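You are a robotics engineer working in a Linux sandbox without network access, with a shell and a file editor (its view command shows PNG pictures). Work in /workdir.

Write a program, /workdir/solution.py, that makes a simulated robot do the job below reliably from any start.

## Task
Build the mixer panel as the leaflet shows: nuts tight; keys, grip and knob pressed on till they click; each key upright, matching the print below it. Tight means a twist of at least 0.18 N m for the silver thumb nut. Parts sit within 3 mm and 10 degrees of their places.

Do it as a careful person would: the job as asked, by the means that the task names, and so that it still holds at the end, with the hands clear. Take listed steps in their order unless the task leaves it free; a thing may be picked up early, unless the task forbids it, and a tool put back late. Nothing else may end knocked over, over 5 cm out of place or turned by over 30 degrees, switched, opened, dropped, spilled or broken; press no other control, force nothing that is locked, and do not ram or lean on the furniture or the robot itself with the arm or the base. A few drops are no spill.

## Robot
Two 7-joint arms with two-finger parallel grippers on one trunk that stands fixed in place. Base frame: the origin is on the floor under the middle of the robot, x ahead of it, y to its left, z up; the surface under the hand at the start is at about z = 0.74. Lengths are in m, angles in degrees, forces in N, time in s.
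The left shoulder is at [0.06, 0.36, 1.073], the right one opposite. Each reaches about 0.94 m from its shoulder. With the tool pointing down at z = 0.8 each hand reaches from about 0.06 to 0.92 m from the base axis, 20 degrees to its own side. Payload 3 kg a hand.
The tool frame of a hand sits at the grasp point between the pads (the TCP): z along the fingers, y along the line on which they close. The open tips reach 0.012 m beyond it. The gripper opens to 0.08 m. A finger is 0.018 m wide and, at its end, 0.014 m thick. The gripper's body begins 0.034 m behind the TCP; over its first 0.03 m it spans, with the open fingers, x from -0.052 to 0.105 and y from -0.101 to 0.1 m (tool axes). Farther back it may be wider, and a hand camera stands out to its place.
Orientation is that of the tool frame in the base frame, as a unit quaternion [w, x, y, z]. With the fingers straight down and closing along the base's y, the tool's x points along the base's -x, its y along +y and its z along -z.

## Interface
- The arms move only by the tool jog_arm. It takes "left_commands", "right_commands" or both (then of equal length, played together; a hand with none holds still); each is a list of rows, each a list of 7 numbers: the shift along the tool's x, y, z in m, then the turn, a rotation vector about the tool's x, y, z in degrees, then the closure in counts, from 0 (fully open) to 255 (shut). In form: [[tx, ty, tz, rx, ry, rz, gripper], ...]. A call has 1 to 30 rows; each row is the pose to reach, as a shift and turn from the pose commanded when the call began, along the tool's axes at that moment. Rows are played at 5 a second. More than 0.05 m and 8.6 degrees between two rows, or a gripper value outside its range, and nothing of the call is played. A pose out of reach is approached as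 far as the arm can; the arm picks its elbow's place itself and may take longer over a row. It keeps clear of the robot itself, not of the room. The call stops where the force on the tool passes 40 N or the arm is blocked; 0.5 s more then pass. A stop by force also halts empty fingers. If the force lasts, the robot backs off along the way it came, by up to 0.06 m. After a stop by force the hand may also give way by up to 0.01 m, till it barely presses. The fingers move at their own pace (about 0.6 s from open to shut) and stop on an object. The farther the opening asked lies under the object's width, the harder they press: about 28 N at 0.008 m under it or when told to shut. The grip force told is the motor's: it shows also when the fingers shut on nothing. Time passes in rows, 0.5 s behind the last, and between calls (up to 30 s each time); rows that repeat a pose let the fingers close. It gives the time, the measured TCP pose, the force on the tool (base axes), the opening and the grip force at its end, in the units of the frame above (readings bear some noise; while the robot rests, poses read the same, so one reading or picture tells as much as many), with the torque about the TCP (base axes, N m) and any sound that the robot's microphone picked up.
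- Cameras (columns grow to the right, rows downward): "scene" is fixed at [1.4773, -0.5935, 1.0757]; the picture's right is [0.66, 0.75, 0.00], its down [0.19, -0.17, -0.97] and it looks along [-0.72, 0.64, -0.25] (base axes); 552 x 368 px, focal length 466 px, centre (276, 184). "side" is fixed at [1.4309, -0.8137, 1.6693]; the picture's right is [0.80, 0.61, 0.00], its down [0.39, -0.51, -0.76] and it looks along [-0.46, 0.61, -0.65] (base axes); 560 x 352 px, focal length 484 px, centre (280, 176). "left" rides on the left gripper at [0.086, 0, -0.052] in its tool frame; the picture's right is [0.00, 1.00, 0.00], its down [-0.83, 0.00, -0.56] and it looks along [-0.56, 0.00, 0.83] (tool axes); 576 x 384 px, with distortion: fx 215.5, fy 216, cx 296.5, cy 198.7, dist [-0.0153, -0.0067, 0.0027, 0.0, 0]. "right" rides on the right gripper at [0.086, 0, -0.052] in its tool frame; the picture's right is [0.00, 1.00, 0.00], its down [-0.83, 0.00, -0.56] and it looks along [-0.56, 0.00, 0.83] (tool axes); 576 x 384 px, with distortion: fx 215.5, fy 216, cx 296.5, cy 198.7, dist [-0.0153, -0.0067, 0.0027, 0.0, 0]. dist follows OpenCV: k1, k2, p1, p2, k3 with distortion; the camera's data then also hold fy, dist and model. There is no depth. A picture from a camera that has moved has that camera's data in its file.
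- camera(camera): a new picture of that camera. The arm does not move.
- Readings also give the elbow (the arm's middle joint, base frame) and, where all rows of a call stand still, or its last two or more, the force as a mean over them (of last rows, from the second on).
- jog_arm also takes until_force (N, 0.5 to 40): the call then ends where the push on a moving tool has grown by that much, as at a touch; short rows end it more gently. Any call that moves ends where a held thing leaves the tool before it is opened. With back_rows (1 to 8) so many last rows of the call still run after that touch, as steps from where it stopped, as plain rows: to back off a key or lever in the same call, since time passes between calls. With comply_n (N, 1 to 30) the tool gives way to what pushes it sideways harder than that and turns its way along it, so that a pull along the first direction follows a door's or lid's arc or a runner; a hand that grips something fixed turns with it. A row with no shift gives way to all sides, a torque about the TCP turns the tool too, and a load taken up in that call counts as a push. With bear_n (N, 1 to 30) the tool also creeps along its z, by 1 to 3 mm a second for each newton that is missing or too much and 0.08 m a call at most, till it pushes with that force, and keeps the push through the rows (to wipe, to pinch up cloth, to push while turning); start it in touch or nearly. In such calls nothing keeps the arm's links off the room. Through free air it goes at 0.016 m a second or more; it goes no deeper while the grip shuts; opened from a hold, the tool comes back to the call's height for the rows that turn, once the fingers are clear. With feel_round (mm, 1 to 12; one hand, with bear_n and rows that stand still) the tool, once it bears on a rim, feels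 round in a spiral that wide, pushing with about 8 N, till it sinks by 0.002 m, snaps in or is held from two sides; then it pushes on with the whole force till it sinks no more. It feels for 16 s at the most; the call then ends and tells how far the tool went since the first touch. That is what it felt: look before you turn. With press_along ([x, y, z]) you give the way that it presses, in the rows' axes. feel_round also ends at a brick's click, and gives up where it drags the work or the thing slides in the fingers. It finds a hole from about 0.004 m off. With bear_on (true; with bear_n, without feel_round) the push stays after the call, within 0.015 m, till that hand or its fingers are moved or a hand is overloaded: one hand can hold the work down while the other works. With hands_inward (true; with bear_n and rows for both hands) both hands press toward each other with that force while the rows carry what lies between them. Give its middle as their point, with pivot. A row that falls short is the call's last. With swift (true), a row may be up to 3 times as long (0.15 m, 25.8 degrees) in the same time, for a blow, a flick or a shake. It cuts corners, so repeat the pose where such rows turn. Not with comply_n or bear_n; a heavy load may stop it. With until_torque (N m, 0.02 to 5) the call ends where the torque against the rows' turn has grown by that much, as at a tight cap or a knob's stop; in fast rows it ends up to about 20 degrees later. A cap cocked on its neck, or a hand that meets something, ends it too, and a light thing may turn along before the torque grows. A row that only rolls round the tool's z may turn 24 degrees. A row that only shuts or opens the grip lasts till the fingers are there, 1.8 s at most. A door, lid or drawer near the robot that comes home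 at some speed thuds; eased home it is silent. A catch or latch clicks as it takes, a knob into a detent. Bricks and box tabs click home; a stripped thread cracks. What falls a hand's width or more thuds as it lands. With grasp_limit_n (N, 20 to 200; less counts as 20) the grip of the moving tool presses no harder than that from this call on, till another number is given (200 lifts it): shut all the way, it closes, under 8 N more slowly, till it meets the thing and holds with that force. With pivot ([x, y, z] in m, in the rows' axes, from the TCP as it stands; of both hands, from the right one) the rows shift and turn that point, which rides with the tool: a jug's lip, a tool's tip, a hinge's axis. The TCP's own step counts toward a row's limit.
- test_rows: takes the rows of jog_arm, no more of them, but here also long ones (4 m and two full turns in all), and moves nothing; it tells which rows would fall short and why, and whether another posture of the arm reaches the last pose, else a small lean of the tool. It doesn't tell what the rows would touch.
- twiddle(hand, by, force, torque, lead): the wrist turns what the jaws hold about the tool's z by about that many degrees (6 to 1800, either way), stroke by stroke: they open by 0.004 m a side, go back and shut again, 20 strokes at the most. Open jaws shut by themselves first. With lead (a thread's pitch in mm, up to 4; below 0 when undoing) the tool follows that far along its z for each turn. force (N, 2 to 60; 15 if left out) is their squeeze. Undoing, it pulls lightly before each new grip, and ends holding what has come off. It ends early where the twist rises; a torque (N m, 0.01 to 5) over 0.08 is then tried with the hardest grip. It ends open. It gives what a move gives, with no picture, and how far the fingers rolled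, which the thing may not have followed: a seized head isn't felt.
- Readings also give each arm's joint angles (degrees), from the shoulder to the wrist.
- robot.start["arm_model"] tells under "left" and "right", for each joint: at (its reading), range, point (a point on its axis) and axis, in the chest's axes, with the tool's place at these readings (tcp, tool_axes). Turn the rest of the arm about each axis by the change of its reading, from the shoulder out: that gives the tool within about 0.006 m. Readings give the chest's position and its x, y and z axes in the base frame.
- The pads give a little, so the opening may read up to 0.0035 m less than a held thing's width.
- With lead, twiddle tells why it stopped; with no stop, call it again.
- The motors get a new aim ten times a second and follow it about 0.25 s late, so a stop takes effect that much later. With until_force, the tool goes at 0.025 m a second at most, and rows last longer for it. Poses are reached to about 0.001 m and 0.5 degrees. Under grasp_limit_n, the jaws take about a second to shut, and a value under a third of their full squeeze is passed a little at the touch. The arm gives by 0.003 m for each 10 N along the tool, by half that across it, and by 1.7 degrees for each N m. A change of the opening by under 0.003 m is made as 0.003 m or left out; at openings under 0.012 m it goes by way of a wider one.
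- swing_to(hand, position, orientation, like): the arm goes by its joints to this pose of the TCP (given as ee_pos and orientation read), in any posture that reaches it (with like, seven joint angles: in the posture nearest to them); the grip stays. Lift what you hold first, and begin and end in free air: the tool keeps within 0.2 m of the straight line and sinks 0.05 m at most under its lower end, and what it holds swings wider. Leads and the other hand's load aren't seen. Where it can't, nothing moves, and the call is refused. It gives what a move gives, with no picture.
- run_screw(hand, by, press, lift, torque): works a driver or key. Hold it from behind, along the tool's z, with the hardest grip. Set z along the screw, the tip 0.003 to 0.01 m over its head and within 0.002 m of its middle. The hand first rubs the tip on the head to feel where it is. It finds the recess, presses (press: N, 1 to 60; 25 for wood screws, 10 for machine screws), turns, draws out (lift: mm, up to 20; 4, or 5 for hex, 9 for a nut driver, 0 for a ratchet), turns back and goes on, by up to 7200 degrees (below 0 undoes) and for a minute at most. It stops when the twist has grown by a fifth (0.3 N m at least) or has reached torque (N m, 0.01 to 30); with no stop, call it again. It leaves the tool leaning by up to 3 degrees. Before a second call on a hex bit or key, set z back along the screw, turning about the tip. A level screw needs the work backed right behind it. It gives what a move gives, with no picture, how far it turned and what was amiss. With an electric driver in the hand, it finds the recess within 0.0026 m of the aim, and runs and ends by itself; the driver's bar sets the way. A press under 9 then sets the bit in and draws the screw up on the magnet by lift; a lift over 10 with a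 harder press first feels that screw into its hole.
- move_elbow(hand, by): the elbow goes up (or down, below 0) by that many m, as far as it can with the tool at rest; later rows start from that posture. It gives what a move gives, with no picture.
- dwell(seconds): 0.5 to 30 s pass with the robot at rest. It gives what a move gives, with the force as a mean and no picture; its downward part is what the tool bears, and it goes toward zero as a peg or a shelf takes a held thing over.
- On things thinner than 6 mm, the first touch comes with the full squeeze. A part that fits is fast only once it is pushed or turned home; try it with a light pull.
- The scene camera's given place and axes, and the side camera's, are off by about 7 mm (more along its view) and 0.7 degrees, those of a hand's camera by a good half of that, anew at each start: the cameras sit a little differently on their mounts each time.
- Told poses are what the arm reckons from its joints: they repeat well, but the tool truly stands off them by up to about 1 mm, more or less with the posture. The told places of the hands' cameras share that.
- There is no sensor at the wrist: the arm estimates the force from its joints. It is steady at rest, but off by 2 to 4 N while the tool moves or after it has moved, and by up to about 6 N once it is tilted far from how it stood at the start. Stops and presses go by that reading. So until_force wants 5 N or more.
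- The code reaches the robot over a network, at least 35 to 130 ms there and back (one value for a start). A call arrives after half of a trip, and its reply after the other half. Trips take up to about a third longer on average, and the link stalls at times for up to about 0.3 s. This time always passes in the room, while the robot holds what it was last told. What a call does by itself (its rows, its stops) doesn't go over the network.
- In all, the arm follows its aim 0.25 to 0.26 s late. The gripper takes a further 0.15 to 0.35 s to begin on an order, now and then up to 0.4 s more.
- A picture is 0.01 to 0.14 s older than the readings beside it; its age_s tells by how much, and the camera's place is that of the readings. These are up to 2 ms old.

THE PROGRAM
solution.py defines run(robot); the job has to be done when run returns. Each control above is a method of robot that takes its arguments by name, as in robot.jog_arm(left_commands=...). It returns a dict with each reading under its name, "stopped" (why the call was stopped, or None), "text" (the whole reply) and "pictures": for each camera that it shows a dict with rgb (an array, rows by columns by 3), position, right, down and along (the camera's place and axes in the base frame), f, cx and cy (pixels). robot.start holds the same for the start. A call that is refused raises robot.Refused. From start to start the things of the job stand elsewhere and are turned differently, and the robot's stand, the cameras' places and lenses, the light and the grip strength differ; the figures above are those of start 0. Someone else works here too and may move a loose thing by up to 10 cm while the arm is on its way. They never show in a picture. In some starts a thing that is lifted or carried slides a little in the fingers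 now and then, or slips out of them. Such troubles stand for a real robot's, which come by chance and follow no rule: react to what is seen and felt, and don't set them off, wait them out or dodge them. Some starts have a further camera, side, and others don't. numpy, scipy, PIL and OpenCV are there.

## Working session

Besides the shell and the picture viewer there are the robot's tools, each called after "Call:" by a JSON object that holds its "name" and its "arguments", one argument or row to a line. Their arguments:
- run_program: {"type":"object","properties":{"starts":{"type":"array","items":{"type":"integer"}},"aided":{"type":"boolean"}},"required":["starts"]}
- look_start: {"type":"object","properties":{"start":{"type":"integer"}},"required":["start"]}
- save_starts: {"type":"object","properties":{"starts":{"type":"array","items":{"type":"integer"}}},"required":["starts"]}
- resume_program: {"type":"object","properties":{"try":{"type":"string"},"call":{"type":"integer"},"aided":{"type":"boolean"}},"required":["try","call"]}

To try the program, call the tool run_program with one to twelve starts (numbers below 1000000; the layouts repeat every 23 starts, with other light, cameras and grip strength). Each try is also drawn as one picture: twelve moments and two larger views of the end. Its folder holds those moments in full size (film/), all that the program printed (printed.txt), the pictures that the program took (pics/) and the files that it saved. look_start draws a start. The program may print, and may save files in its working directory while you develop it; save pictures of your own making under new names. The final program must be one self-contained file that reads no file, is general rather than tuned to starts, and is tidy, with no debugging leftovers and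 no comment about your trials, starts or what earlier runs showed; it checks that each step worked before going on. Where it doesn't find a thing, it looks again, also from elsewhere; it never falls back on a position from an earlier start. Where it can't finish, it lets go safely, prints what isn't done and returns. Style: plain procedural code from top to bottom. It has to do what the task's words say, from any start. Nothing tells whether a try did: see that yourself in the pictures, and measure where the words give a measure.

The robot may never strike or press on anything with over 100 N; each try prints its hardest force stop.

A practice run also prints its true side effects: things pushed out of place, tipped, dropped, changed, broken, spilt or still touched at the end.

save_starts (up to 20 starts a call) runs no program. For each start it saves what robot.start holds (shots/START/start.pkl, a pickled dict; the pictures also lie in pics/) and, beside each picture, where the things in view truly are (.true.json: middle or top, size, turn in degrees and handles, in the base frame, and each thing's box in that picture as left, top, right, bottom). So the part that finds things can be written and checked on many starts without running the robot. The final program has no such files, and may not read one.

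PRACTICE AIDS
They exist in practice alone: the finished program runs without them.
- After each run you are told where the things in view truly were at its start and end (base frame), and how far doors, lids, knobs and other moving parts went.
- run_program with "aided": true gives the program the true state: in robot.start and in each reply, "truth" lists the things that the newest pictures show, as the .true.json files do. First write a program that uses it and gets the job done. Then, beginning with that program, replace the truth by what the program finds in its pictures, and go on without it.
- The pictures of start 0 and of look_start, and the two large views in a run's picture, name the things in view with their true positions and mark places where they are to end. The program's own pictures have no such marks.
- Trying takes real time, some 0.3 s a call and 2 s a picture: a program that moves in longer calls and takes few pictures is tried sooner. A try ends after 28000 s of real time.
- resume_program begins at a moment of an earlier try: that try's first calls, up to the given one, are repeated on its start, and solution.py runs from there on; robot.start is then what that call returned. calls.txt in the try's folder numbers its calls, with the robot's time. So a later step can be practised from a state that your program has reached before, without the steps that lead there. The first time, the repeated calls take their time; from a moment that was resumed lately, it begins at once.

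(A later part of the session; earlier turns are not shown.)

```bash
cd /workdir && cat src/j_carry.py src/k_shift.py
```

```text
# ---------------------------------------------------------------- planning to carry a part

PITCHES = (0, -11, 11, -20, 22, 34, 45)
PLAY = 0.006    # how much wider than a part the jaws open to let it go


def is_upright(pose):
    return pose[2, 2] > 0.9


def holds(kind, pose):
    """The ways to hold a part: the tool's pose in the part's frame, the width between the pads, and a cost."""
    def hold(point, yaw, pitch, depth=0.006):
        return tool_pose(point, yaw, pitch) @ pose_of([0, 0, -depth])
    if kind == "grip" and not is_upright(pose):
        return [(hold([0, 0, BAR_HEIGHT], yaw, pitch, 0.0075), 2 * BAR_HALF, abs(pitch - 90) / 30)
                for yaw in (90, -90) for pitch in (67, 79, 90, 101, 112, 124, 135, -67, -79, -90)]
    if kind == "board":
        sides = [((0.048, -0.006, 0.013), yaw, 0.024, 0) for yaw in (90, -90)]
    elif kind == "plate":
        sides = [((-0.008, 0.05, 0.013), yaw, 0.024, 0) for yaw in (0, 180)]
    elif kind == "grip":
        sides = [((0, 0, BAR_HEIGHT - 0.002), yaw, 2 * BAR_HALF if yaw % 180 else 2 * BAR_RADIUS, 0.5 * (yaw % 180 == 0))
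                 for yaw in (0, 90, 180, 270)]
    elif kind in KEYS:
        sides = [((0, 0, 0.012), yaw, 2 * KEY_HALF, 0) for yaw in (0, 90, 180, 270)]
    else:
        sides = [((0, 0, 0.013), 0, 2 * (NUT_RADIUS if kind == "nut" else KNOB_RADIUS), 0)]
    return [(hold(point, yaw, pitch), width, cost + abs(pitch) / 15) for point, yaw, width, cost in sides for pitch in PITCHES]


def spins(kind, pose):
    """The poses that a part can't be told from."""
    step = {"nut": 15, "knob": 15}.get(kind, 360)
    return [pose @ flat_pose(0, 0, yaw, 0) for yaw in range(0, 360, step)]


def easiest(hand, poses, hold, opening, boxes, count=1):
    """Of these poses of a part, the ones at which the hand holds it with the least strain: (cost, pose)."""
    arms = [(posture(hand, pose @ hold), pose) for pose in poses]
    found = []
    for strain, pose in sorted(((arm["strain"] + abs(arm["roll"]) / 200, pose) for arm, pose in arms if arm), key=lambda e: e[0]):
        room = clearance(hand, pose @ hold, opening, boxes)
        if room > 0.0005 and all(clearance(hand, raised(pose @ hold, up), opening, boxes) > 0.0005 for up in (0.02, 0.05)):
            found.append((strain + 0.002 / min(room, 0.006), pose))
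            if len(found) == count:
                break
    return found


def plan_carry(part, pose, targets, steepest=90, hands=HANDS):
    """The best way to take a part from a pose to one of the targets; None if no hand can do both."""
    boxes = obstacles(part)
    own = np.array(part_rows({**part, "pose": pose}) if part["kind"] in BLOCKS else []).reshape(-1, 8)
    best = None
    for hold, width, cost in sorted(holds(part["kind"], pose), key=lambda entry: entry[2]):
        for hand in hands:
            if best is not None and cost > best["cost"] or tilt_of(targets[0] @ hold) > steepest:
                continue
            for first, source in easiest(hand, spins(part["kind"], pose), hold, width + 0.011, np.vstack([boxes, own])):
                for second, target in easiest(hand, targets, hold, width + PLAY, boxes):
                    if best is None or cost + first + second < best["cost"]:
                        best = {"hand": hand, "hold": hold, "width": width, "source": source, "target": target,
                                "cost": cost + first + second}
    return best


# ---------------------------------------------------------------- taking and putting down

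def shape_points(kind):
    """Points all over a part's underside and flanks."""
    if kind in COUNTS:
        return np.vstack([piece[::max(1, len(piece) // 16)] for piece in PIECES[kind]])
    half = np.array(HALF_SIZE[kind])
    return lattice((*-half, 0), (*half, 0.002), 0.016)


def take(part, plan):
    """Look at the part once more, grip it as planned and lift it a little."""
    hand, hold, width = plan["hand"], plan["hold"], plan["width"]
    expected = place_of(part)
    inspect(part, [hand], plan["source"] @ hold)
    source = min(spins(part["kind"], part["pose"]), key=lambda pose: gap(pose, plan["source"])[1])
    if np.linalg.norm(place_of(part) - expected) > 0.005 or gap(source, plan["source"])[1] > 12:
        raise Moved(f"the {part['name']} is not where it was")
    tool = source @ hold
    roomy = clearance(hand, tool, width + 0.02, obstacles(part)) > 0.002 and part["kind"] != "board"
    travel(hand, raised(tool, 0.03), width + (0.02 if roomy else 0.011))
    if slide(hand, tool, 0.005, until_force=14)["stopped"]:
        slide(hand, raised(tcp(hand), 0.04))
        raise Moved(f"something is in the way at the {part['name']}")
    settle(hand, tool)
    opening = set_jaws(hand, max(0.0, width - 0.012))
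    if not width - 0.005 < opening < width + 0.003 or opening < 0.0005:
        set_jaws(hand, width + 0.02)
        slide(hand, raised(tool, 0.04))
        raise Moved(f"the {part['name']} is not between the fingers")
    part.update(held=hand, in_hand=inverse(tcp(hand)) @ source)
    robot_state[hand]["load"] = apply(part["in_hand"], shape_points(part["kind"]))
    slide(hand, raised(tool, 0.03), 0.01)


def let_go(part, width):
    """Open the jaws and draw the hand up and away."""
    hand = part["held"]
    part.update(held=None, pose=tcp(hand) @ part["in_hand"])
    robot_state[hand]["load"] = None
    set_jaws(hand, width + PLAY)
    slide(hand, raised(robot_state[hand]["aim"], 0.035), 0.012)


def lower(hand, goal, beyond=0.002, force=8):
    """Go straight down to a pose, slowly at the end, till a touch. Gives how far above that pose the tool stands."""
    start, slow = robot_state[hand]["aim"], raised(goal, 0.005)
    poses = (line(start, slow, 0.005) if start[2, 3] > slow[2, 3] else []) + line(slow, raised(goal, -beyond), 0.002)
    play(hand, poses + poses[-1:], until_force=force)
    return float(tcp(hand)[2, 3] - goal[2, 3])


def carry_to_table(part, plan):
    """Take a part and put it down on the table."""
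    take(part, plan)
    hand, tool = plan["hand"], plan["target"] @ plan["hold"]
    travel(hand, raised(tool, 0.025))
    lower(hand, tool, 0.0005)
    let_go(part, plan["width"] + 0.004)
    if part["kind"] in BLOCKS or is_upright(plan["target"]):
        part["pose"] = flat_pose(*part["pose"][:2, 3], yaw_of(part["pose"]))


# ---------------------------------------------------------------- making room

UPRIGHT_REACH = 0.775   # how far from its shoulder a hand works with the fingers straight down


def footprint_row(kind, pose, margin=0.0):
    return box_row(pose, (0, 0, *HALF_SIZE[kind], 0.05), margin)


def solid_rows(part):
    """The boxes that a large part has to stay clear of when it slides."""
    return np.array(fixture_rows() + [footprint_row(other["kind"], other["pose"]) for other in world["parts"]
                                      if other["kind"] in BLOCKS and other is not part]).reshape(-1, 8)


def loose_parts():
    return [part for part in small_parts() if not part["fitted"]]


def in_the_way(zone):
    """The loose small parts that lie in a zone of boxes."""
    return [part for part in loose_parts()
            if distances(place_of(part)[None], zone).min() < (0.026 if part["kind"] == "grip" else 0.015)]


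def free_spots(part, zone, prices):
    """Places on the table with room round them, outside a zone; the cheapest first."""
    spots = np.stack([MAP_X, MAP_Y, np.full_like(MAP_X, TABLE)], -1)[::3, ::3].reshape(-1, 3)
    reach = np.min([stretch(hand, spots) for hand in HANDS], 0)
    spots = spots[(cell_values(world["inland"], spots) > 0.04) & (reach < UPRIGHT_REACH) & (reach > 0.3) & (spots[:, 0] > 0.3)]
    room = distances(spots, np.vstack([obstacles(part), zone])).min(1) - (0.012 if part["kind"] == "grip" else 0)
    spots, room = spots[room > 0.022], room[room > 0.022]
    chosen = []
    for spot in spots[np.argsort(prices(spots) + (0.045 - room).clip(0) * 25)]:
        if all(np.linalg.norm(spot - other) > 0.028 for other in chosen):
            chosen.append(spot)
            yield spot


def set_aside(part, zone, prices, then=None, roll=None):
    """Move a small part to a free spot; then(pose) prices what is to follow from there, None if it can't."""
    kind = part["kind"]
    roll = (0 if is_upright(part["pose"]) else 90) if roll is None else roll
    for spot in itertools.islice(free_spots(part, zone, prices), 25):
        targets = [resting(kind, *spot[:2], yaw, roll) for yaw in range(0, 360, 15)]
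        for _ in range(1 if kind in ("nut", "knob") else 6):
            plan = plan_carry(part, part["pose"], targets) if targets else None
            if plan is None:
                break
            if then is None or then(plan["target"]):
                carry_to_table(part, plan)
                return True
            targets = [target for target in targets if gap(target, plan["target"])[1] > 25]
    return False


def clear_out(zone, reserved):
    """Move the small parts that lie in a zone to spots outside the reserved one."""
    while in_the_way(zone):
        for part in sorted(in_the_way(zone), key=lambda p: min(effort(h, tool_pose(place_of(p), 0)) for h in HANDS)):
            if not part["exact"]:
                inspect(part)
            place = place_of(part)
            if set_aside(part, np.vstack([zone, reserved]), lambda spots: np.linalg.norm(spots - place, axis=1)
                         + 3 * (np.min([stretch(hand, spots) for hand in HANDS], 0) - 0.72).clip(0)):
                break
        else:
            raise Trouble("a small part can't be moved out of the way")


# ---------------------------------------------------------------- sliding the chassis into reach

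SLIDING_RADIUS = 0.15   # the lever of the table's friction against turning
STROKE_STEP = 0.02
HANDLES = {"board": (0.048, -0.006), "plate": (-0.008, 0.05)}


def placed(states, points):
    """Points of the chassis, for states of x, y and yaw in radians."""
    cos, sin = np.cos(states[:, 2:]), np.sin(states[:, 2:])
    x, y = np.array(points)[:, :2].T
    return np.stack([states[:, :1] + cos * x - sin * y, states[:, 1:2] + sin * x + cos * y], -1)


def room_map(boxes):
    """Per cell, the distance to these boxes at the table's level."""
    cells = np.stack([MAP_X, MAP_Y, np.full_like(MAP_X, TABLE)], -1).reshape(-1, 3)
    return np.min([distances(cells, np.array([box]))[:, 0] for box in boxes] + [np.full(len(cells), 1.0)], 0).reshape(MAP_X.shape)


def out_of_reach(states, fixtures):
    """By how much the work on the chassis lies beyond where the hands can do it; below 0 when within."""
    points = placed(states, STUDS + list(KEY_PLACES.values()) + [KNOB_PLACE])
    nearest = np.min([stretch(hand, points) for hand in HANDS], 0)
    excess = [nearest.max(1) - UPRIGHT_REACH, 0.3 - nearest.min(1), 0.27 - points[..., 0].min(1),
              0.068 - cell_values(fixtures, points).min(1)]
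    for name, handle in HANDLES.items():
        part = part_named(name)
        if not part["fitted"]:
            now = {hand: stretch(hand, apply(part["pose"], [*handle, 0])) for hand in HANDS}
            hands = [hand for hand in HANDS if now[hand] <= max(0.74, min(now.values()))]
            excess.append(np.min([stretch(hand, placed(states, [handle])[:, 0]) for hand in hands], 0) - UPRIGHT_REACH)
    return np.max(excess, 0)


def dragged(states, studs, pulls):
    """The states after these studs are pulled a short way: the chassis trails like a sledge on a rope."""
    for _ in range(2):
        cos, sin = np.cos(states[:, 2]), np.sin(states[:, 2])
        lever = np.c_[cos * studs[:, 0] - sin * studs[:, 1], sin * studs[:, 0] + cos * studs[:, 1]]
        yaw = states[:, 2] + (lever[:, 0] * pulls[:, 1] - lever[:, 1] * pulls[:, 0]) / 2 / (SLIDING_RADIUS ** 2 + (lever ** 2).sum(1))
        cos, sin = np.cos(yaw), np.sin(yaw)
        states = np.c_[states[:, :2] + lever + pulls / 2
                       - np.c_[cos * studs[:, 0] - sin * studs[:, 1], sin * studs[:, 0] + cos * studs[:, 1]], yaw]
    return states


def plan_strokes(chassis, banned):
    """Pulls on the studs that bring the chassis into reach: for each the stud and the poses on the way."""
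    start = np.array([[*chassis["pose"][:2, 3], np.radians(yaw_of(chassis["pose"]))]])
    fixtures = room_map(fixture_rows())
    if out_of_reach(start, fixtures)[0] < 0.007:
        return []
    rim = outline(0, 0, *HALF_SIZE["chassis"], 0, 0.04)[:, :2].tolist() + (np.sign(STUDS) * HALF_SIZE["chassis"]).tolist()
    room = np.minimum(room_map(solid_rows(chassis)), world["inland"])
    needed = np.minimum(0.02, cell_values(room, placed(start, rim))[0] - 0.004)
    small = np.array([place_of(part)[:2] for part in loose_parts()]).reshape(-1, 2)
    moves = np.array([(*stud, *(STROKE_STEP * heading(angle)[:2])) for stud in STUDS for angle in range(0, 360, 20)])
    beam, paths, costs, touched, best = start, [[]], np.zeros(1), np.zeros((1, len(small)), bool), (np.inf, None)
    for depth in range(9):
        parent, move = (index.ravel() for index in np.indices((len(beam), len(moves))))
        states, cost, swept, ends = beam[parent], costs[parent] + 1, touched[parent], []
        first = placed(states, STUDS)[np.arange(len(move)), move // 18]
        for count in range(1, 13):
            states = dragged(states, moves[move, :2], moves[move, 2:])
            stud = first + count * moves[move, 2:]
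            reach = np.min([np.maximum(stretch(hand, first), stretch(hand, stud)) for hand in HANDS], 0)
            good = (cell_values(room, placed(states, rim)) > needed).all(1) & (reach < 0.835) & (stud[:, 0] > 0.25) \
                & (np.minimum(cell_values(fixtures, stud), cell_values(fixtures, first)) > 0.045)
            if depth == 0:
                good &= ~np.isin(move, banned)
            offsets = small - states[:, None, :2]
            cos, sin = np.cos(states[:, 2:]), np.sin(states[:, 2:])
            swept = swept | within(cos * offsets[..., 0] + sin * offsets[..., 1], cos * offsets[..., 1] - sin * offsets[..., 0],
                                   (0, 0, *HALF_SIZE["chassis"]), 0.035)
            parent, move, states, cost, swept, first, reach = (
                column[good] for column in (parent, move, states, cost, swept, first, reach))
            ends.append((parent, move, np.full(len(move), count), states, cost + 0.04 * count + 8 * (reach - 0.78).clip(0), swept))
        parent, move, count, states, cost, swept = (np.concatenate(column) for column in zip(*ends))
        if not len(states):
            break
        excess = out_of_reach(states, fixtures)
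        total = cost + 0.8 * swept.sum(1) + np.where(excess < -0.002, 30 * excess.clip(-0.015), np.inf)
        if total.min() < best[0]:
            k = np.argmin(total)
            best = (total[k], paths[parent[k]] + [(move[k], count[k])])
        if cost.min() + 1 + 0.8 * swept[np.argmin(total)].sum() > best[0]:
            break
        order = np.argsort(cost + 0.4 * swept.sum(1) + 45 * excess)
        keep = order[np.sort(np.unique((states[order] / [0.02, 0.02, 0.08]).round(), axis=0, return_index=True)[1])[:200]]
        beam, costs, touched = states[keep], cost[keep], swept[keep]
        paths = [paths[parent[k]] + [(move[k], count[k])] for k in keep]
    if best[1] is None:
        raise Trouble("the chassis can't be brought into reach")
    strokes, state = [], start
    for move, count in best[1]:
        poses = [flat_pose(*state[0, :2], np.degrees(state[0, 2]))]
        for _ in range(count):
            state = dragged(state, moves[[move], :2], moves[[move], 2:])
            poses.append(flat_pose(*state[0, :2], np.degrees(state[0, 2])))
        strokes.append((move, moves[move, :2], poses))
    return strokes


def stud_grip(chassis, stud, poses):
    """A hand and its poses for pulling a stud along; None if no hand can."""
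    others, choices = obstacles(chassis), []
    for hand, yaw, pitch in itertools.product(HANDS, range(0, 360, 20), (0, -15, 20, 32)):
        tools = [tool_pose(apply(pose, [*stud, 0.035]), yaw, pitch) @ pose_of([0, 0, -0.005]) for pose in poses]
        arms = [posture(hand, tool) for tool in (tools[0], tools[-1])]
        if all(arms) and abs(arms[0]["roll"] - arms[1]["roll"]) < 120:
            choices.append((max(arm["strain"] for arm in arms) + abs(pitch) / 20 + effort(hand, tools[0]) / 4, hand, tools))
    for _, hand, tools in sorted(choices, key=lambda choice: choice[0]):
        if all(clearance(hand, tool, 0.024, np.vstack([others, part_rows({**chassis, "pose": pose})])) > -0.0005
               and clearance(hand, tool, 0.024, others) > 0.004 for tool, pose in zip(tools, poses)):
            return hand, tools
    return None


def corridors():
    """The zones through which the board and the plate may have to come closer."""
    rows = []
    for part in (part for part in map(part_named, HANDLES) if not part["fitted"]):
        hand = min(HANDS, key=lambda hand: stretch(hand, place_of(part)))
        way = max(0.0, stretch(hand, apply(part["pose"], [*HANDLES[part["kind"]], 0])) - 0.77)
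        rows += [footprint_row(part["kind"], shifted(part["pose"], -share * way * heading(bearing(hand, place_of(part)))))
                 for share in (0, 0.5, 1)]
    return np.array(rows).reshape(-1, 8)


def bring_chassis():
    """Slide the chassis, a stud at a time, to where the hands reach all of it."""
    chassis, banned = part_named("chassis"), []
    for _ in range(30):
        strokes = plan_strokes(chassis, banned)
        if not strokes:
            return
        move, stud, poses = strokes[0]
        zone = np.array([footprint_row("chassis", pose, 0.018) for pose in poses[1:]])
        if in_the_way(zone):
            clear_out(zone, np.vstack([[footprint_row("chassis", pose, 0.025) for stroke in strokes for pose in stroke[2]],
                                       corridors()]))
        grip = stud_grip(chassis, stud, poses)
        if grip is None:
            banned.append(move)
            continue
        hand, tools = grip
        inspect(chassis, [hand], tools[0])
        if gap(chassis["pose"], poses[0])[0] > 0.006 or gap(chassis["pose"], poses[0])[1] > 2:
            continue
        start = shifted(tools[0], apply(chassis["pose"], [*stud, 0]) - apply(poses[0], [*stud, 0]))
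        travel(hand, raised(start, 0.03), 0.024)
        if lower(hand, start, 0, 12) < 0.003 and 0.0008 < set_jaws(hand, 0.0) < 0.008:
            play(hand, line(start, tools[-1], 0.01) + tools[-1:])
            chassis["pose"] = poses[-1]
        set_jaws(hand, 0.024)
        slide(hand, raised(robot_state[hand]["aim"], 0.035))
        inspect(chassis, [hand])
        banned = []
    raise Trouble("the chassis does not come into reach")


# ---------------------------------------------------------------- bringing the board or the plate into reach

def rim_of(kind, pose):
    return apply(pose, np.vstack([outline(0, 0, *HALF_SIZE[kind], 0, 0.02)[:, :3],
                                  np.c_[np.sign(STUDS) * HALF_SIZE[kind], np.zeros(4)]]))


def fingertip_drag(part, hand, shift):
    """The tool's pose and opening for pressing both fingertips on bare spots of a flat part; None if there is none."""
    kind, pose = part["kind"], part["pose"]
    uneven = BLOCKS[kind][1:] + ([(*at, 0.007, 0.007, 0) for at in KEY_PLACES.values()] + [(*FADER_PLACE, 0.01, 0.027, 0),
                                 (*KNOB_PLACE, 0.007, 0.007, 0)] if kind == "plate" else [])
    spots = np.array(list(itertools.product(np.arange(-0.13, 0.131, 0.01), np.arange(-0.065, 0.066, 0.005), [0.0])))
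    outward, choices = bearing(hand, place_of(part)), []
    for yaw, opening in itertools.product(np.arange(0, 360, 15) + yaw_of(pose), (0.08, 0.05, 0.025)):
        arm = (opening / 2 + 0.007) * heading(yaw + 90 - yaw_of(pose))
        bare = np.ones(len(spots), bool)
        for tips in (spots - arm, spots + arm):
            bare &= within(*tips.T[:2], (0, 0, *HALF_SIZE[kind]), -0.011)
            bare &= ~np.any([within(*tips.T[:2], block, 0.013 if block[4] else 0.005) for block in uneven], 0)
        places = apply(pose, spots[bare])
        lever = np.abs((places - place_of(part)) @ unit(cross(UP, shift))) / (opening / 2 + 0.007)
        facing = np.cos(np.radians(yaw - outward))
        for pitch in (0, -18, 22, 34):
            excess = stretch(hand, places) + 0.2 * facing * np.sin(np.radians(pitch)) - 0.755
            costs = 0.6 * lever + (excess.clip(0) / 0.025) ** 2 + abs(pitch) / 25 + (0.08 - opening) * 15
            choices += [(costs[k], places[k], yaw, pitch, opening) for k in np.argsort(costs)[:3] if excess[k] < 0.05]
    others = obstacles(part)
    for _, place, yaw, pitch, opening in sorted(choices, key=lambda choice: choice[0])[:300]:
        tool = tool_pose(np.zeros(3), yaw, pitch)
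        tip = min(apply(tool, [[x, 0, 0.012] for x in (-0.009, 0, 0.009)]), key=lambda point: point[2] + 1e-4 * abs(point[0]))
        tool[:3, 3] = place + 0.002 * UP - (tip if pitch else -0.012 * UP)
        if all(clearance(hand, shifted(tool, share * shift + 0.0035 * UP), opening,
                         np.vstack([others, part_rows({**part, "pose": shifted(pose, share * shift)})])) > 0
               for share in (0, 0.5, 1)) and posture(hand, tool) and posture(hand, raised(tool, 0.04)):
            return tool, opening
    return None


def drag_closer(part, hand):
    """Press on a flat part with both fingertips and draw it to where the hand reaches its handle."""
    kind, solids = part["kind"], solid_rows(part)
    handle = apply(part["pose"], [*HANDLES[kind], 0])
    needed = np.minimum(0.015, distances(rim_of(kind, part["pose"]), solids).min(1) - 0.003)
    choices = []
    for angle in np.arange(-90, 91, 10) + bearing(hand, handle) + 180:
        for length in np.arange(0.01, 0.4, 0.01):
            rim = rim_of(kind, shifted(part["pose"], length * heading(angle)))
            if (distances(rim, solids).min(1) < needed).any() or cell_values(world["inland"], rim).min() < 0.005:
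                break
            left = stretch(hand, handle + length * heading(angle)) - 0.755
            if left < 0 or left < stretch(hand, handle) - 0.785:
                zone = np.array([footprint_row(kind, shifted(part["pose"], way * heading(angle)), 0.008)
                                 for way in np.linspace(0.01, length, 8)])
                choices.append((length + 0.08 * len(in_the_way(zone)) + 8 * max(0.0, left), length * heading(angle), zone))
            if left < 0:
                break
    for _, shift, zone in sorted(choices, key=lambda choice: choice[0])[:12]:
        if in_the_way(zone):
            clear_out(zone, np.vstack([corridors(), footprint_row("chassis", part_named("chassis")["pose"], 0.01)]))
        press = fingertip_drag(part, hand, shift)
        if press is None:
            continue
        tool, opening = press
        before = part["pose"]
        inspect(part, [hand], tool)
        if gap(before, part["pose"])[0] > 0.005 or gap(before, part["pose"])[1] > 2:
            return
        travel(hand, raised(tool, 0.03), opening)
        if lower(hand, tool, 0.003, 6) < 0.003:
            start = tcp(hand)
            robot_state[hand]["aim"] = start
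            play(hand, [start] * 4 + line(start, shifted(start, shift), 0.008), bear_n=12,
                 press_along=[float(value) for value in -start[2, :3]])
            part["pose"] = shifted(part["pose"], (tcp(hand) - start)[:3, 3] * [1, 1, 0])
        slide(hand, raised(tcp(hand), 0.04))
        inspect(part, [hand])
        return
    raise Trouble(f"the {part['name']} can't be drawn closer")


def turn_on_table(part, target):
    """Put a flat part down anew, so that a hand can take it from there to the target."""
    kind, solids = part["kind"], solid_rows(part)
    handle, choices = apply(part["pose"], [*HANDLES[kind], 0]), []
    ways = [(hand, hold) for hand in HANDS for hold, _, cost in holds(kind, target) if cost < 1]
    first = [(hand, hold) for hand, hold in ways if posture(hand, part["pose"] @ hold)]
    last = [(hand, hold) for hand, hold in ways if posture(hand, target @ hold)]
    for x, y, yaw in itertools.product(np.arange(-0.24, 0.13, 0.03), np.arange(-0.39, 0.4, 0.03), range(0, 360, 15)):
        pose = flat_pose(handle[0] + x, handle[1] + y, yaw) @ pose_of([-HANDLES[kind][0], -HANDLES[kind][1], 0])
        choices.append((np.hypot(x, y) + gap(pose, part["pose"])[1] / 900, pose))
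    fitting = []
    for cost, pose in sorted(choices, key=lambda choice: choice[0]):
        rim = rim_of(kind, pose)
        if cell_values(world["inland"], rim).min() > 0.005 and distances(rim, solids).min() > 0.015 \
                and all(any(posture(hand, pose @ hold) for hand, hold in ends) for ends in (first, last)):
            zone = np.array([footprint_row(kind, pose, 0.008)])
            fitting.append((cost + 0.08 * len(in_the_way(zone)), pose, zone))
            if len(fitting) == 150:
                break
    for _, pose, zone in sorted(fitting, key=lambda choice: choice[0])[:40]:
        if plan_carry(part, part["pose"], [pose]) and plan_carry(part, pose, [target]):
            clear_out(zone, np.array([footprint_row("chassis", part_named("chassis")["pose"], 0.01)]))
            plan = plan_carry(part, part["pose"], [pose])
            if plan is not None:
                carry_to_table(part, plan)
                return
    raise Trouble(f"no hand can take the {part['name']} to its place")


def plan_flat(part, target):
    """A plan to carry a flat part to the target; the part is drawn closer or turned till there is one."""
    for _ in range(6):
        plan = plan_carry(part, part["pose"], [target], 23)
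        handle = apply(part["pose"], [*HANDLES[part["kind"]], 0])
        hand = min(HANDS, key=lambda hand: stretch(hand, handle))
        far = stretch(hand, handle) > 0.77
        if plan is not None and (plan["cost"] < 4.5 or not far):
            return plan
        if far:
            try:
                drag_closer(part, hand)
            except Trouble:
                if plan is None:
                    raise
                return plan
        else:
            turn_on_table(part, target)
    raise Trouble(f"the {part['name']} does not come into reach")
```

```bash
cd /workdir && cat src/l_fit.py src/i_inspect.py src/h_survey.py src/z_dev.py dev.py
```

```text
# ---------------------------------------------------------------- fitting the board and the plate

SEAT_HEIGHT = {"chassis": 0.0, "board": 0.017, "plate": 0.024}


def panel():
    return part_named("chassis")["pose"]


def seat(x, y, z):
    return panel() @ pose_of([x, y, z])


def move_panel(pose):
    """Enter the chassis' pose; what is fitted moves with it."""
    change = pose @ inverse(panel())
    for part in world["parts"]:
        if part["fitted"] or part["kind"] == "chassis":
            part["pose"] = change @ part["pose"]


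def top_layer():
    return next(part for part in map(part_named, ("plate", "board", "chassis")) if part["fitted"] or part["kind"] == "chassis")


def measure_panel(view):
    """Enter where the panel stands, by the edges of its top layer."""
    layer = top_layer()
    for guess in (lambda: layer["pose"], lambda: raised(spot_near([view], layer), layer["pose"][2, 3] - TABLE)):
        pose, share, _ = fit_edges([view], EDGES[layer["kind"]], guess(), (10, 6, 3, 2, 1.5), slack=0.002)
        if share > 0.45:
            move_panel(pose @ inverse(layer["pose"]) @ panel())
            return
    raise Moved("the panel is not where it was")


def measure_in_hand(view, part):
    """Enter how a flat part sits between the fingers."""
    best = None
    for sag in (0, -0.06, 0.06):
        guess = nudged(view["tool"], [0, 0, 0, 0, sag, 0]) @ part["in_hand"]
        pose, share, _ = fit_edges([view], EDGES[part["kind"]], guess, (16, 12, 8, 5, 3, 2, 1.5), range(6))
        if best is None or share > best[1]:
            best = (pose, share)
    if best[1] < 0.4:
        raise Trouble(f"the {part['name']} does not sit right in the hand")
    part["in_hand"] = inverse(view["tool"]) @ best[0]
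    robot_state[part["held"]]["load"] = apply(part["in_hand"], shape_points(part["kind"]))
    return best[1]


def fit_flat(name):
    """Lower the board or the plate over the studs."""
    part, height = part_named(name), SEAT_HEIGHT[name]
    plan = plan_flat(part, seat(0, 0, height))
    hand = plan["hand"]
    measure_panel(look_from(*best_vantage(top_layer(), [hand], plan["target"] @ plan["hold"])))
    take(part, plan)
    hover = (0.072 if name == "plate" else 0.052) - height
    travel(hand, raised(seat(0, 0, height) @ plan["hold"], hover + 0.008))
    share = measure_in_hand(look(hand), part)
    log("in hand", share, mm(difference(inverse(plan["hold"]), part["in_hand"])))
    tool = seat(0, 0, height) @ inverse(part["in_hand"])
    slide(hand, raised(tool, hover))
    settle(hand, raised(tool, hover))
    above = lower(hand, tool, 0.008)
    share = measure_in_hand(look(hand), part)
    log("seated", above, share, brief(inverse(panel()) @ tcp(hand) @ part["in_hand"]))
    let_go(part, plan["width"])
    part.update(fitted=True, pose=seat(0, 0, height))
    view = look_from(*best_vantage(part, [hand]))
    pose, share, _ = fit_edges([view], EDGES[name], part["pose"], (12, 8, 5, 3, 2, 1.5), range(6))
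    log("after", share, brief(inverse(panel()) @ pose))


# ---------------------------------------------------------------- looking at one part

class Moved(Trouble):
    """A part is not where it was."""


def measure_small(view, part):
    """Enter a loose small part's exact pose and its name."""
    kinds = ("nut", "white") if part["kind"] == "nut" and not part["exact"] else (part["kind"],)
    allowed = (view["free"] > 0) & ~hidden_by(view, covered_boxes(), 0)
    places = [place for place, _, _ in patches(view, part["kind"], allowed)
              if np.linalg.norm((place - place_of(part))[:2]) < 0.025]
    best = None
    for place, kind in itertools.product(places or [place_of(part)], kinds):
        pose, overlap = fit_on_table(view, kind, place)
        name, pose, match = read_top(view, kind, pose) if kind in LEGENDS else (kind, pose, 1.0)
        if overlap > 0.78 and match > 0.6 and (best is None or overlap + match > best[0]):
            best = (overlap + match, {"kind": kind, "name": name, "pose": pose, "exact": True})
    if best is None:
        raise Moved(f"a {part['name'] or part['kind']} part is not where it was")
    part.update(best[1])


def measure_large(view, part):
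    """Enter the exact pose of a large part that lies on the table."""
    for guess in (lambda: part["pose"], lambda: spot_near([view], part)):
        pose, share, _ = fit_edges([view], EDGES[part["kind"]], guess(), (12, 8, 5, 3, 2, 1.5))
        if share > 0.55:
            part["pose"] = pose
            return
    raise Moved(f"the {part['name']} is not where it was")


def best_vantage(part, hands=HANDS, near=None):
    """A hand and a tool pose for a close look at a part, best near a given pose of the tool."""
    small = part["kind"] in COUNTS
    points = apply(part["pose"], np.vstack(PIECES[part["kind"]]) if small else EDGES[part["kind"]][::4, :3])
    for distances in ((0.125,), (0.17, 0.22)) if small else ((0.15, 0.21), (0.28,)):
        choices = [(slant / 15 + strain + 8 * (1 - in_picture(hand, tool, points))
                    + (effort(hand, tool) if near is None else 2 * effort(hand, tool, near)), hand, tool)
                   for hand in hands for tool, slant, strain in vantage_points(hand, place_of(part), distances)]
        if choices:
            return min(choices, key=lambda choice: choice[0])[1:]
    raise Trouble(f"no hand gets a look at the {part['name'] or part['kind']}")


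def inspect(part, hands=HANDS, near=None):
    view = look_from(*best_vantage(part, hands, near))
    (measure_small if part["kind"] in COUNTS else measure_large)(view, part)
    return view


def find_front(chassis):
    """Turn the chassis' frame so that the orange stripe is on its front wall."""
    along = np.linspace(-0.12, 0.12, 25)
    walls = [apply(chassis["pose"], np.c_[along, np.full(25, 0.075 * side), np.full(25, 0.006)]) for side in (-1, 1)]
    choices = []
    for hand, (number, wall) in itertools.product(HANDS, enumerate(walls)):
        outward = chassis["pose"][:3, 1] * (2 * number - 1)
        for target in (wall[5], wall[19]):
            for tool, _, strain in vantage_points(hand, target, (0.17, 0.26)):
                facing = unit((tool @ NOMINAL_MOUNT)[:3, 3] - target) @ outward
                if facing > 0.3:
                    choices.append((strain + effort(hand, tool) - 5 * min(facing, 0.6) - 4 * in_picture(hand, tool, wall),
                                    hand, number, tool))
    bare = [0, 0]
    while choices:
        _, hand, number, tool = min(choices, key=lambda choice: choice[0])
        view = look_from(hand, tool)
        strip = np.stack([walls[number] + [0, 0, z] for z in np.arange(-0.008, 0.018, 0.001)])
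        tint = lookup(view["tint"], project(view, strip))
        in_sight = lookup(view["free"], project(view, strip)).min(0) > 0.99
        orange = ((tint[..., 0] > 0.9) & (tint[..., 1] < 0.7 * tint[..., 0])).any(0)[in_sight]
        dark = (np.median(tint[10:20, :, 2], 0) < -0.2)[in_sight]
        bare[number] += in_sight.sum() > 10 and dark.mean() > 0.7 and orange.mean() < 0.2
        if in_sight.sum() > 6 and orange.mean() > 0.6:
            front = number
        elif bare[number] >= 2 or bare[number] and all(choice[2] == number for choice in choices):
            front = 1 - number
        else:
            others = [choice for choice in choices if choice[2] != number]
            choices = others + [(cost + 3, *rest) for cost, *rest in choices if rest[1] == number and gap(rest[2], tool)[1] > 30]
            continue
        chassis["pose"] = chassis["pose"] @ flat_pose(0, 0, 180 * front, 0)
        return
    raise Trouble("the chassis' front can't be told")


# ---------------------------------------------------------------- finding things

def part_named(name):
    return next((part for part in world["parts"] if part["name"] == name), None)


def small_parts():
    return [part for part in world["parts"] if part["kind"] in COUNTS]


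def place_of(part):
    return middle_of(part["kind"], part["pose"]) if part["kind"] in COUNTS else part["pose"][:3, 3]


def covered_boxes():
    """The boxes in whose pictures no loose small part is to be looked for."""
    rows = fixture_rows()
    for part in world["parts"]:
        if part["kind"] in BLOCKS:
            top = WALL_TOP if part["kind"] == "chassis" else 0.003
            rows += part_rows(part) + [box_row(part["pose"], (0, 0, *HALF_SIZE[part["kind"]], top), 0)]
        elif part["fitted"]:
            rows += part_rows(part)
    return np.array(rows).reshape(-1, 8)


def overview():
    """Views of the whole table from high above."""
    views = []
    for hand in HANDS:
        for x, y, pitch in ((0.52, 0.33, 25), (0.74, 0.22, 3)):
            travel(hand, tool_pose([x, y * SIDE[hand], 1.12], 0, pitch), WIDE_OPEN, make_room="parts" in world)
            views.append(look(hand))
    return views


def map_room(views):
    shares = colour_map(views)
    table = spot_table(shares)
    world.update(inland=ndimage.distance_transform_edt(table) * CELL, leaflet=spot_leaflet(shares, table),
                 boxes=spot_boxes(shares, table))
    world.setdefault("parts", [])
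    return shares


def list_large(shares):
    """Enter the large parts that are not yet on the chassis. Gives the names of those not found."""
    missing = []
    for name in BLOCKS:
        part = part_named(name)
        if part is not None and part["fitted"]:
            continue
        pose, score = spot_large(name, shares, world["inland"] > 0.02)
        if score < 0.42:
            missing.append(name)
        elif part is None:
            world["parts"].append({"name": name, "kind": name, "pose": pose, "fitted": False})
        else:
            turned = name == "chassis" and abs(wrap(yaw_of(pose) - yaw_of(part["pose"]))) > 90
            part["pose"] = pose @ flat_pose(0, 0, 180 * turned, 0)
    return missing


def list_small(views):
    """Enter the loose small parts anew; what is known of one that has not moved is kept."""
    known = [part for part in small_parts() if not part["fitted"]]
    world["parts"] = [part for part in world["parts"] if not any(part is other for other in known)]
    for kind, place in spot_small(views, covered_boxes()):
        same = [part for part in known if np.linalg.norm(place_of(part)[:2] - place[:2]) < 0.012
                and part["kind"] in (kind, "white" if kind == "nut" else kind)]
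        if same and not any(same[0] is part for part in world["parts"]):
            world["parts"].append(same[0])
        elif not same:
            world["parts"].append({"name": None, "kind": kind, "pose": resting(kind, *place[:2], 0), "exact": False,
                                   "fitted": False})


def calibrate(hand):
    """Find how this hand's camera truly sits, from views all round the nearest flat part."""
    for part in sorted(map(part_named, ("plate", "board")), key=lambda p: np.linalg.norm(place_of(p) - shoulder_of(hand))):
        points = apply(part["pose"], EDGES[part["kind"]][::5, :3])
        choices = [(tool, strain + 6 * (1 - in_picture(hand, tool, points)))
                   for tool, _, strain in vantage_points(hand, place_of(part), (0.17, 0.24))
                   if in_picture(hand, tool, points) > 0.55]
        chosen = []
        while choices and len(chosen) < 6:
            chosen.append(max(choices, key=lambda c: min([100] + [gap(c[0], tool)[1] + 150 * gap(c[0], tool)[0]
                                                                 for tool in chosen]) - 8 * c[1])[0])
        views = []
        for tool in sorted(chosen, key=lambda tool: posture(hand, tool)["roll"]):
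            views.append(look_from(hand, tool))
            if len(views) == 1:
                part["pose"] = spot_near(views, part)
        robot_state[hand]["correction"] = solve_mount(views, part["kind"], part["pose"])
        if robot_state[hand]["correction"] is not None:
            views = [view_of(hand, view["picture"]) for view in views]
            part["pose"] = fit_edges(views, EDGES[part["kind"]], part["pose"])[0]
            return
    raise Trouble(f"the {hand} hand's camera could not be calibrated")


def spot_near(views, part):
    """A rough pose of a large part that lies at most a hand's width from where it was."""
    near = np.hypot(MAP_X - part["pose"][0, 3], MAP_Y - part["pose"][1, 3]) < 0.13
    yaws = np.arange(-48, 49, 3) + yaw_of(part["pose"])
    return best_match(colour_map(views), lambda x, y: pattern(part["kind"], x, y), 0.19, near, yaws)[0]


def survey():
    """Map the room, calibrate both cameras and list the parts."""
    for hand in HANDS:
        slide(hand, raised(tcp(hand), max(0.0, 1.12 - tcp(hand)[2, 3])), jaws=WIDE_OPEN)
    views = overview()
    missing = list_large(map_room(views))
    if missing:
        raise Trouble(f"not found: {', '.join(missing)}")
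    list_small(views)
    for hand in HANDS[::-1]:
        calibrate(hand)
    views = [view_of(view["hand"], view["picture"]) for view in views]
    map_room(views)
    list_small(views)


import pickle, time, traceback, sys
LOG = open('log.txt', 'w')
def log(*a):
    print(f"[{len(CALLS)} {robot_state.get('readings', {}).get('clock', 0):.0f}s]", *a, file=LOG, flush=True)
CALLS = []
def mm(v): return np.round(np.asarray(v) * 1000, 1).tolist()
def brief(p): return f"{mm(p[:3, 3])} y{yaw_of(p):.1f} t{tilt_of(p):.1f}"
class Spy:
    def __init__(self, robot): self.r = robot; self.start = robot.start; self.Refused = robot.Refused
    def __getattr__(self, name):
        def call(**k):
            r = getattr(self.r, name)(**k); CALLS.append(name)
            h = k.get('hand') or k.get('camera') or ('left' if 'left_commands' in k else 'right')
            st = [f.name for f in traceback.extract_stack()[-7:-1]]
            o = {a: b for a, b in k.items() if 'commands' not in a and a not in ('hand', 'camera')}
            if name == 'camera':
                arm = robot_state.get(h, {})
                pickle.dump((h, r['pictures'][h], dict(robot_state['readings'], text=''), arm.get('correction')), open(f'p{len(CALLS):04d}.pkl', 'wb'))
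                log('camera', h, '/'.join(st[-4:]))
            elif h + '_ee_pos' in r:
                log(name, h, len(k.get(h + '_commands', [])), '/'.join(st[-4:-1]), o or '', mm(r[h + '_ee_pos']), 'F', r[h + '_wrist_force'], 'o', r[h + '_opening'], r[h + '_grip_force'], 'STOP ' + r['stopped'] if r['stopped'] else '',
                    {a: b for a, b in r.items() if not a.startswith(('left', 'right', 'chest')) and a not in ('text', 'pictures', 'truth', 'clock', 'stopped')} or '')
                if o or name != 'jog_arm' or r['stopped']: print('      ', ' | '.join(l for l in r['text'].splitlines() if not l.startswith(('left_', 'right_', 'chest', 'clock'))), file=LOG, flush=True)
            else: log(name, r.get('text'))
            return r
        return call
def checkpoint(name):
    pickle.dump((world, {k: v for k, v in robot_state.items() if k != 'robot'}, len(CALLS)), open(f'cp_{name}.pkl', 'wb')); log('CHECKPOINT', name)
def restore(robot, path):
    w, s, n = pickle.load(open(path, 'rb')); world.clear(); world.update(w); robot_state.clear(); robot_state.update(s); robot_state['robot'] = robot; CALLS[:] = [''] * n; note(robot.start)
def dump():
    for p in world['parts']: log('  ', p['kind'], p['name'], mm(place_of(p)), round(yaw_of(p['pose']), 1), p.get('exact'), p['fitted'])
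def traced(name, show=lambda *a, **k: ''):
    f = globals()[name]
    def g(*a, **k):
        t0 = time.time(); r = f(*a, **k)
        log('>>', name, show(r, *a), f'{time.time() - t0:.1f}s'); return r
    g.__name__ = name; globals()[name] = g
traced('plan_strokes', lambda r, *a: [(int(m), len(p) - 1, brief(p[-1])) for m, s, p in r])
traced('measure_large', lambda r, v, p: (p['name'], brief(p['pose'])))
traced('measure_small', lambda r, v, p: (p['name'], brief(p['pose'])))
traced('carry_to_table', lambda r, p, plan: (p['name'], plan['hand'], brief(p['pose']), round(plan['cost'], 1)))
import pickle,json,glob,os,time
for _f in sorted(glob.glob('/workdir/src/[a-y]_*.py')): exec(compile(open(_f).read(),_f,'exec'))
STARTS=(1,2,3,5,8,12,14,16,20,23)
def truth(i):
    th={}
    for f in glob.glob(f'/workdir/shots/{i%23}/pics/*.true.json'):
        for t in json.load(open(f))['things']: th[(t['name'],tuple(t['centre']))]=t
    return list(th.values())
def survey_views(i):
    world.clear()
    return [make_view(p,h,0.08,None) for h,r,p in pickle.load(open(f'/workdir/runs/008_start{i}/survey.pkl','rb'))]
def show(ims,cols,name='a'):
    ims=list(ims)
    while len(ims)%cols: ims.append(np.zeros_like(ims[0]))
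    cv2.imwrite(f'/workdir/v/{name}.png',np.vstack([np.hstack(ims[i:i+cols]) for i in range(0,len(ims),cols)])[...,::-1].astype(np.uint8))
def dots(v,P,im=None,col=(255,0,255),s=1):
    im=cv2.resize(v['rgb'],None,fx=s,fy=s,interpolation=cv2.INTER_CUBIC) if im is None else im
    for u in project(v,P): cv2.circle(im,tuple(int(x) for x in np.clip((u+0.5)*s,-9999,9999)),1,col,-1)
    return im
def shot(run,n):
    h,p,r,c=pickle.load(open(f'/workdir/runs/{run}/p{n:04d}.pkl','rb')); return make_view(p,h,r[h+'_opening'],c)
```

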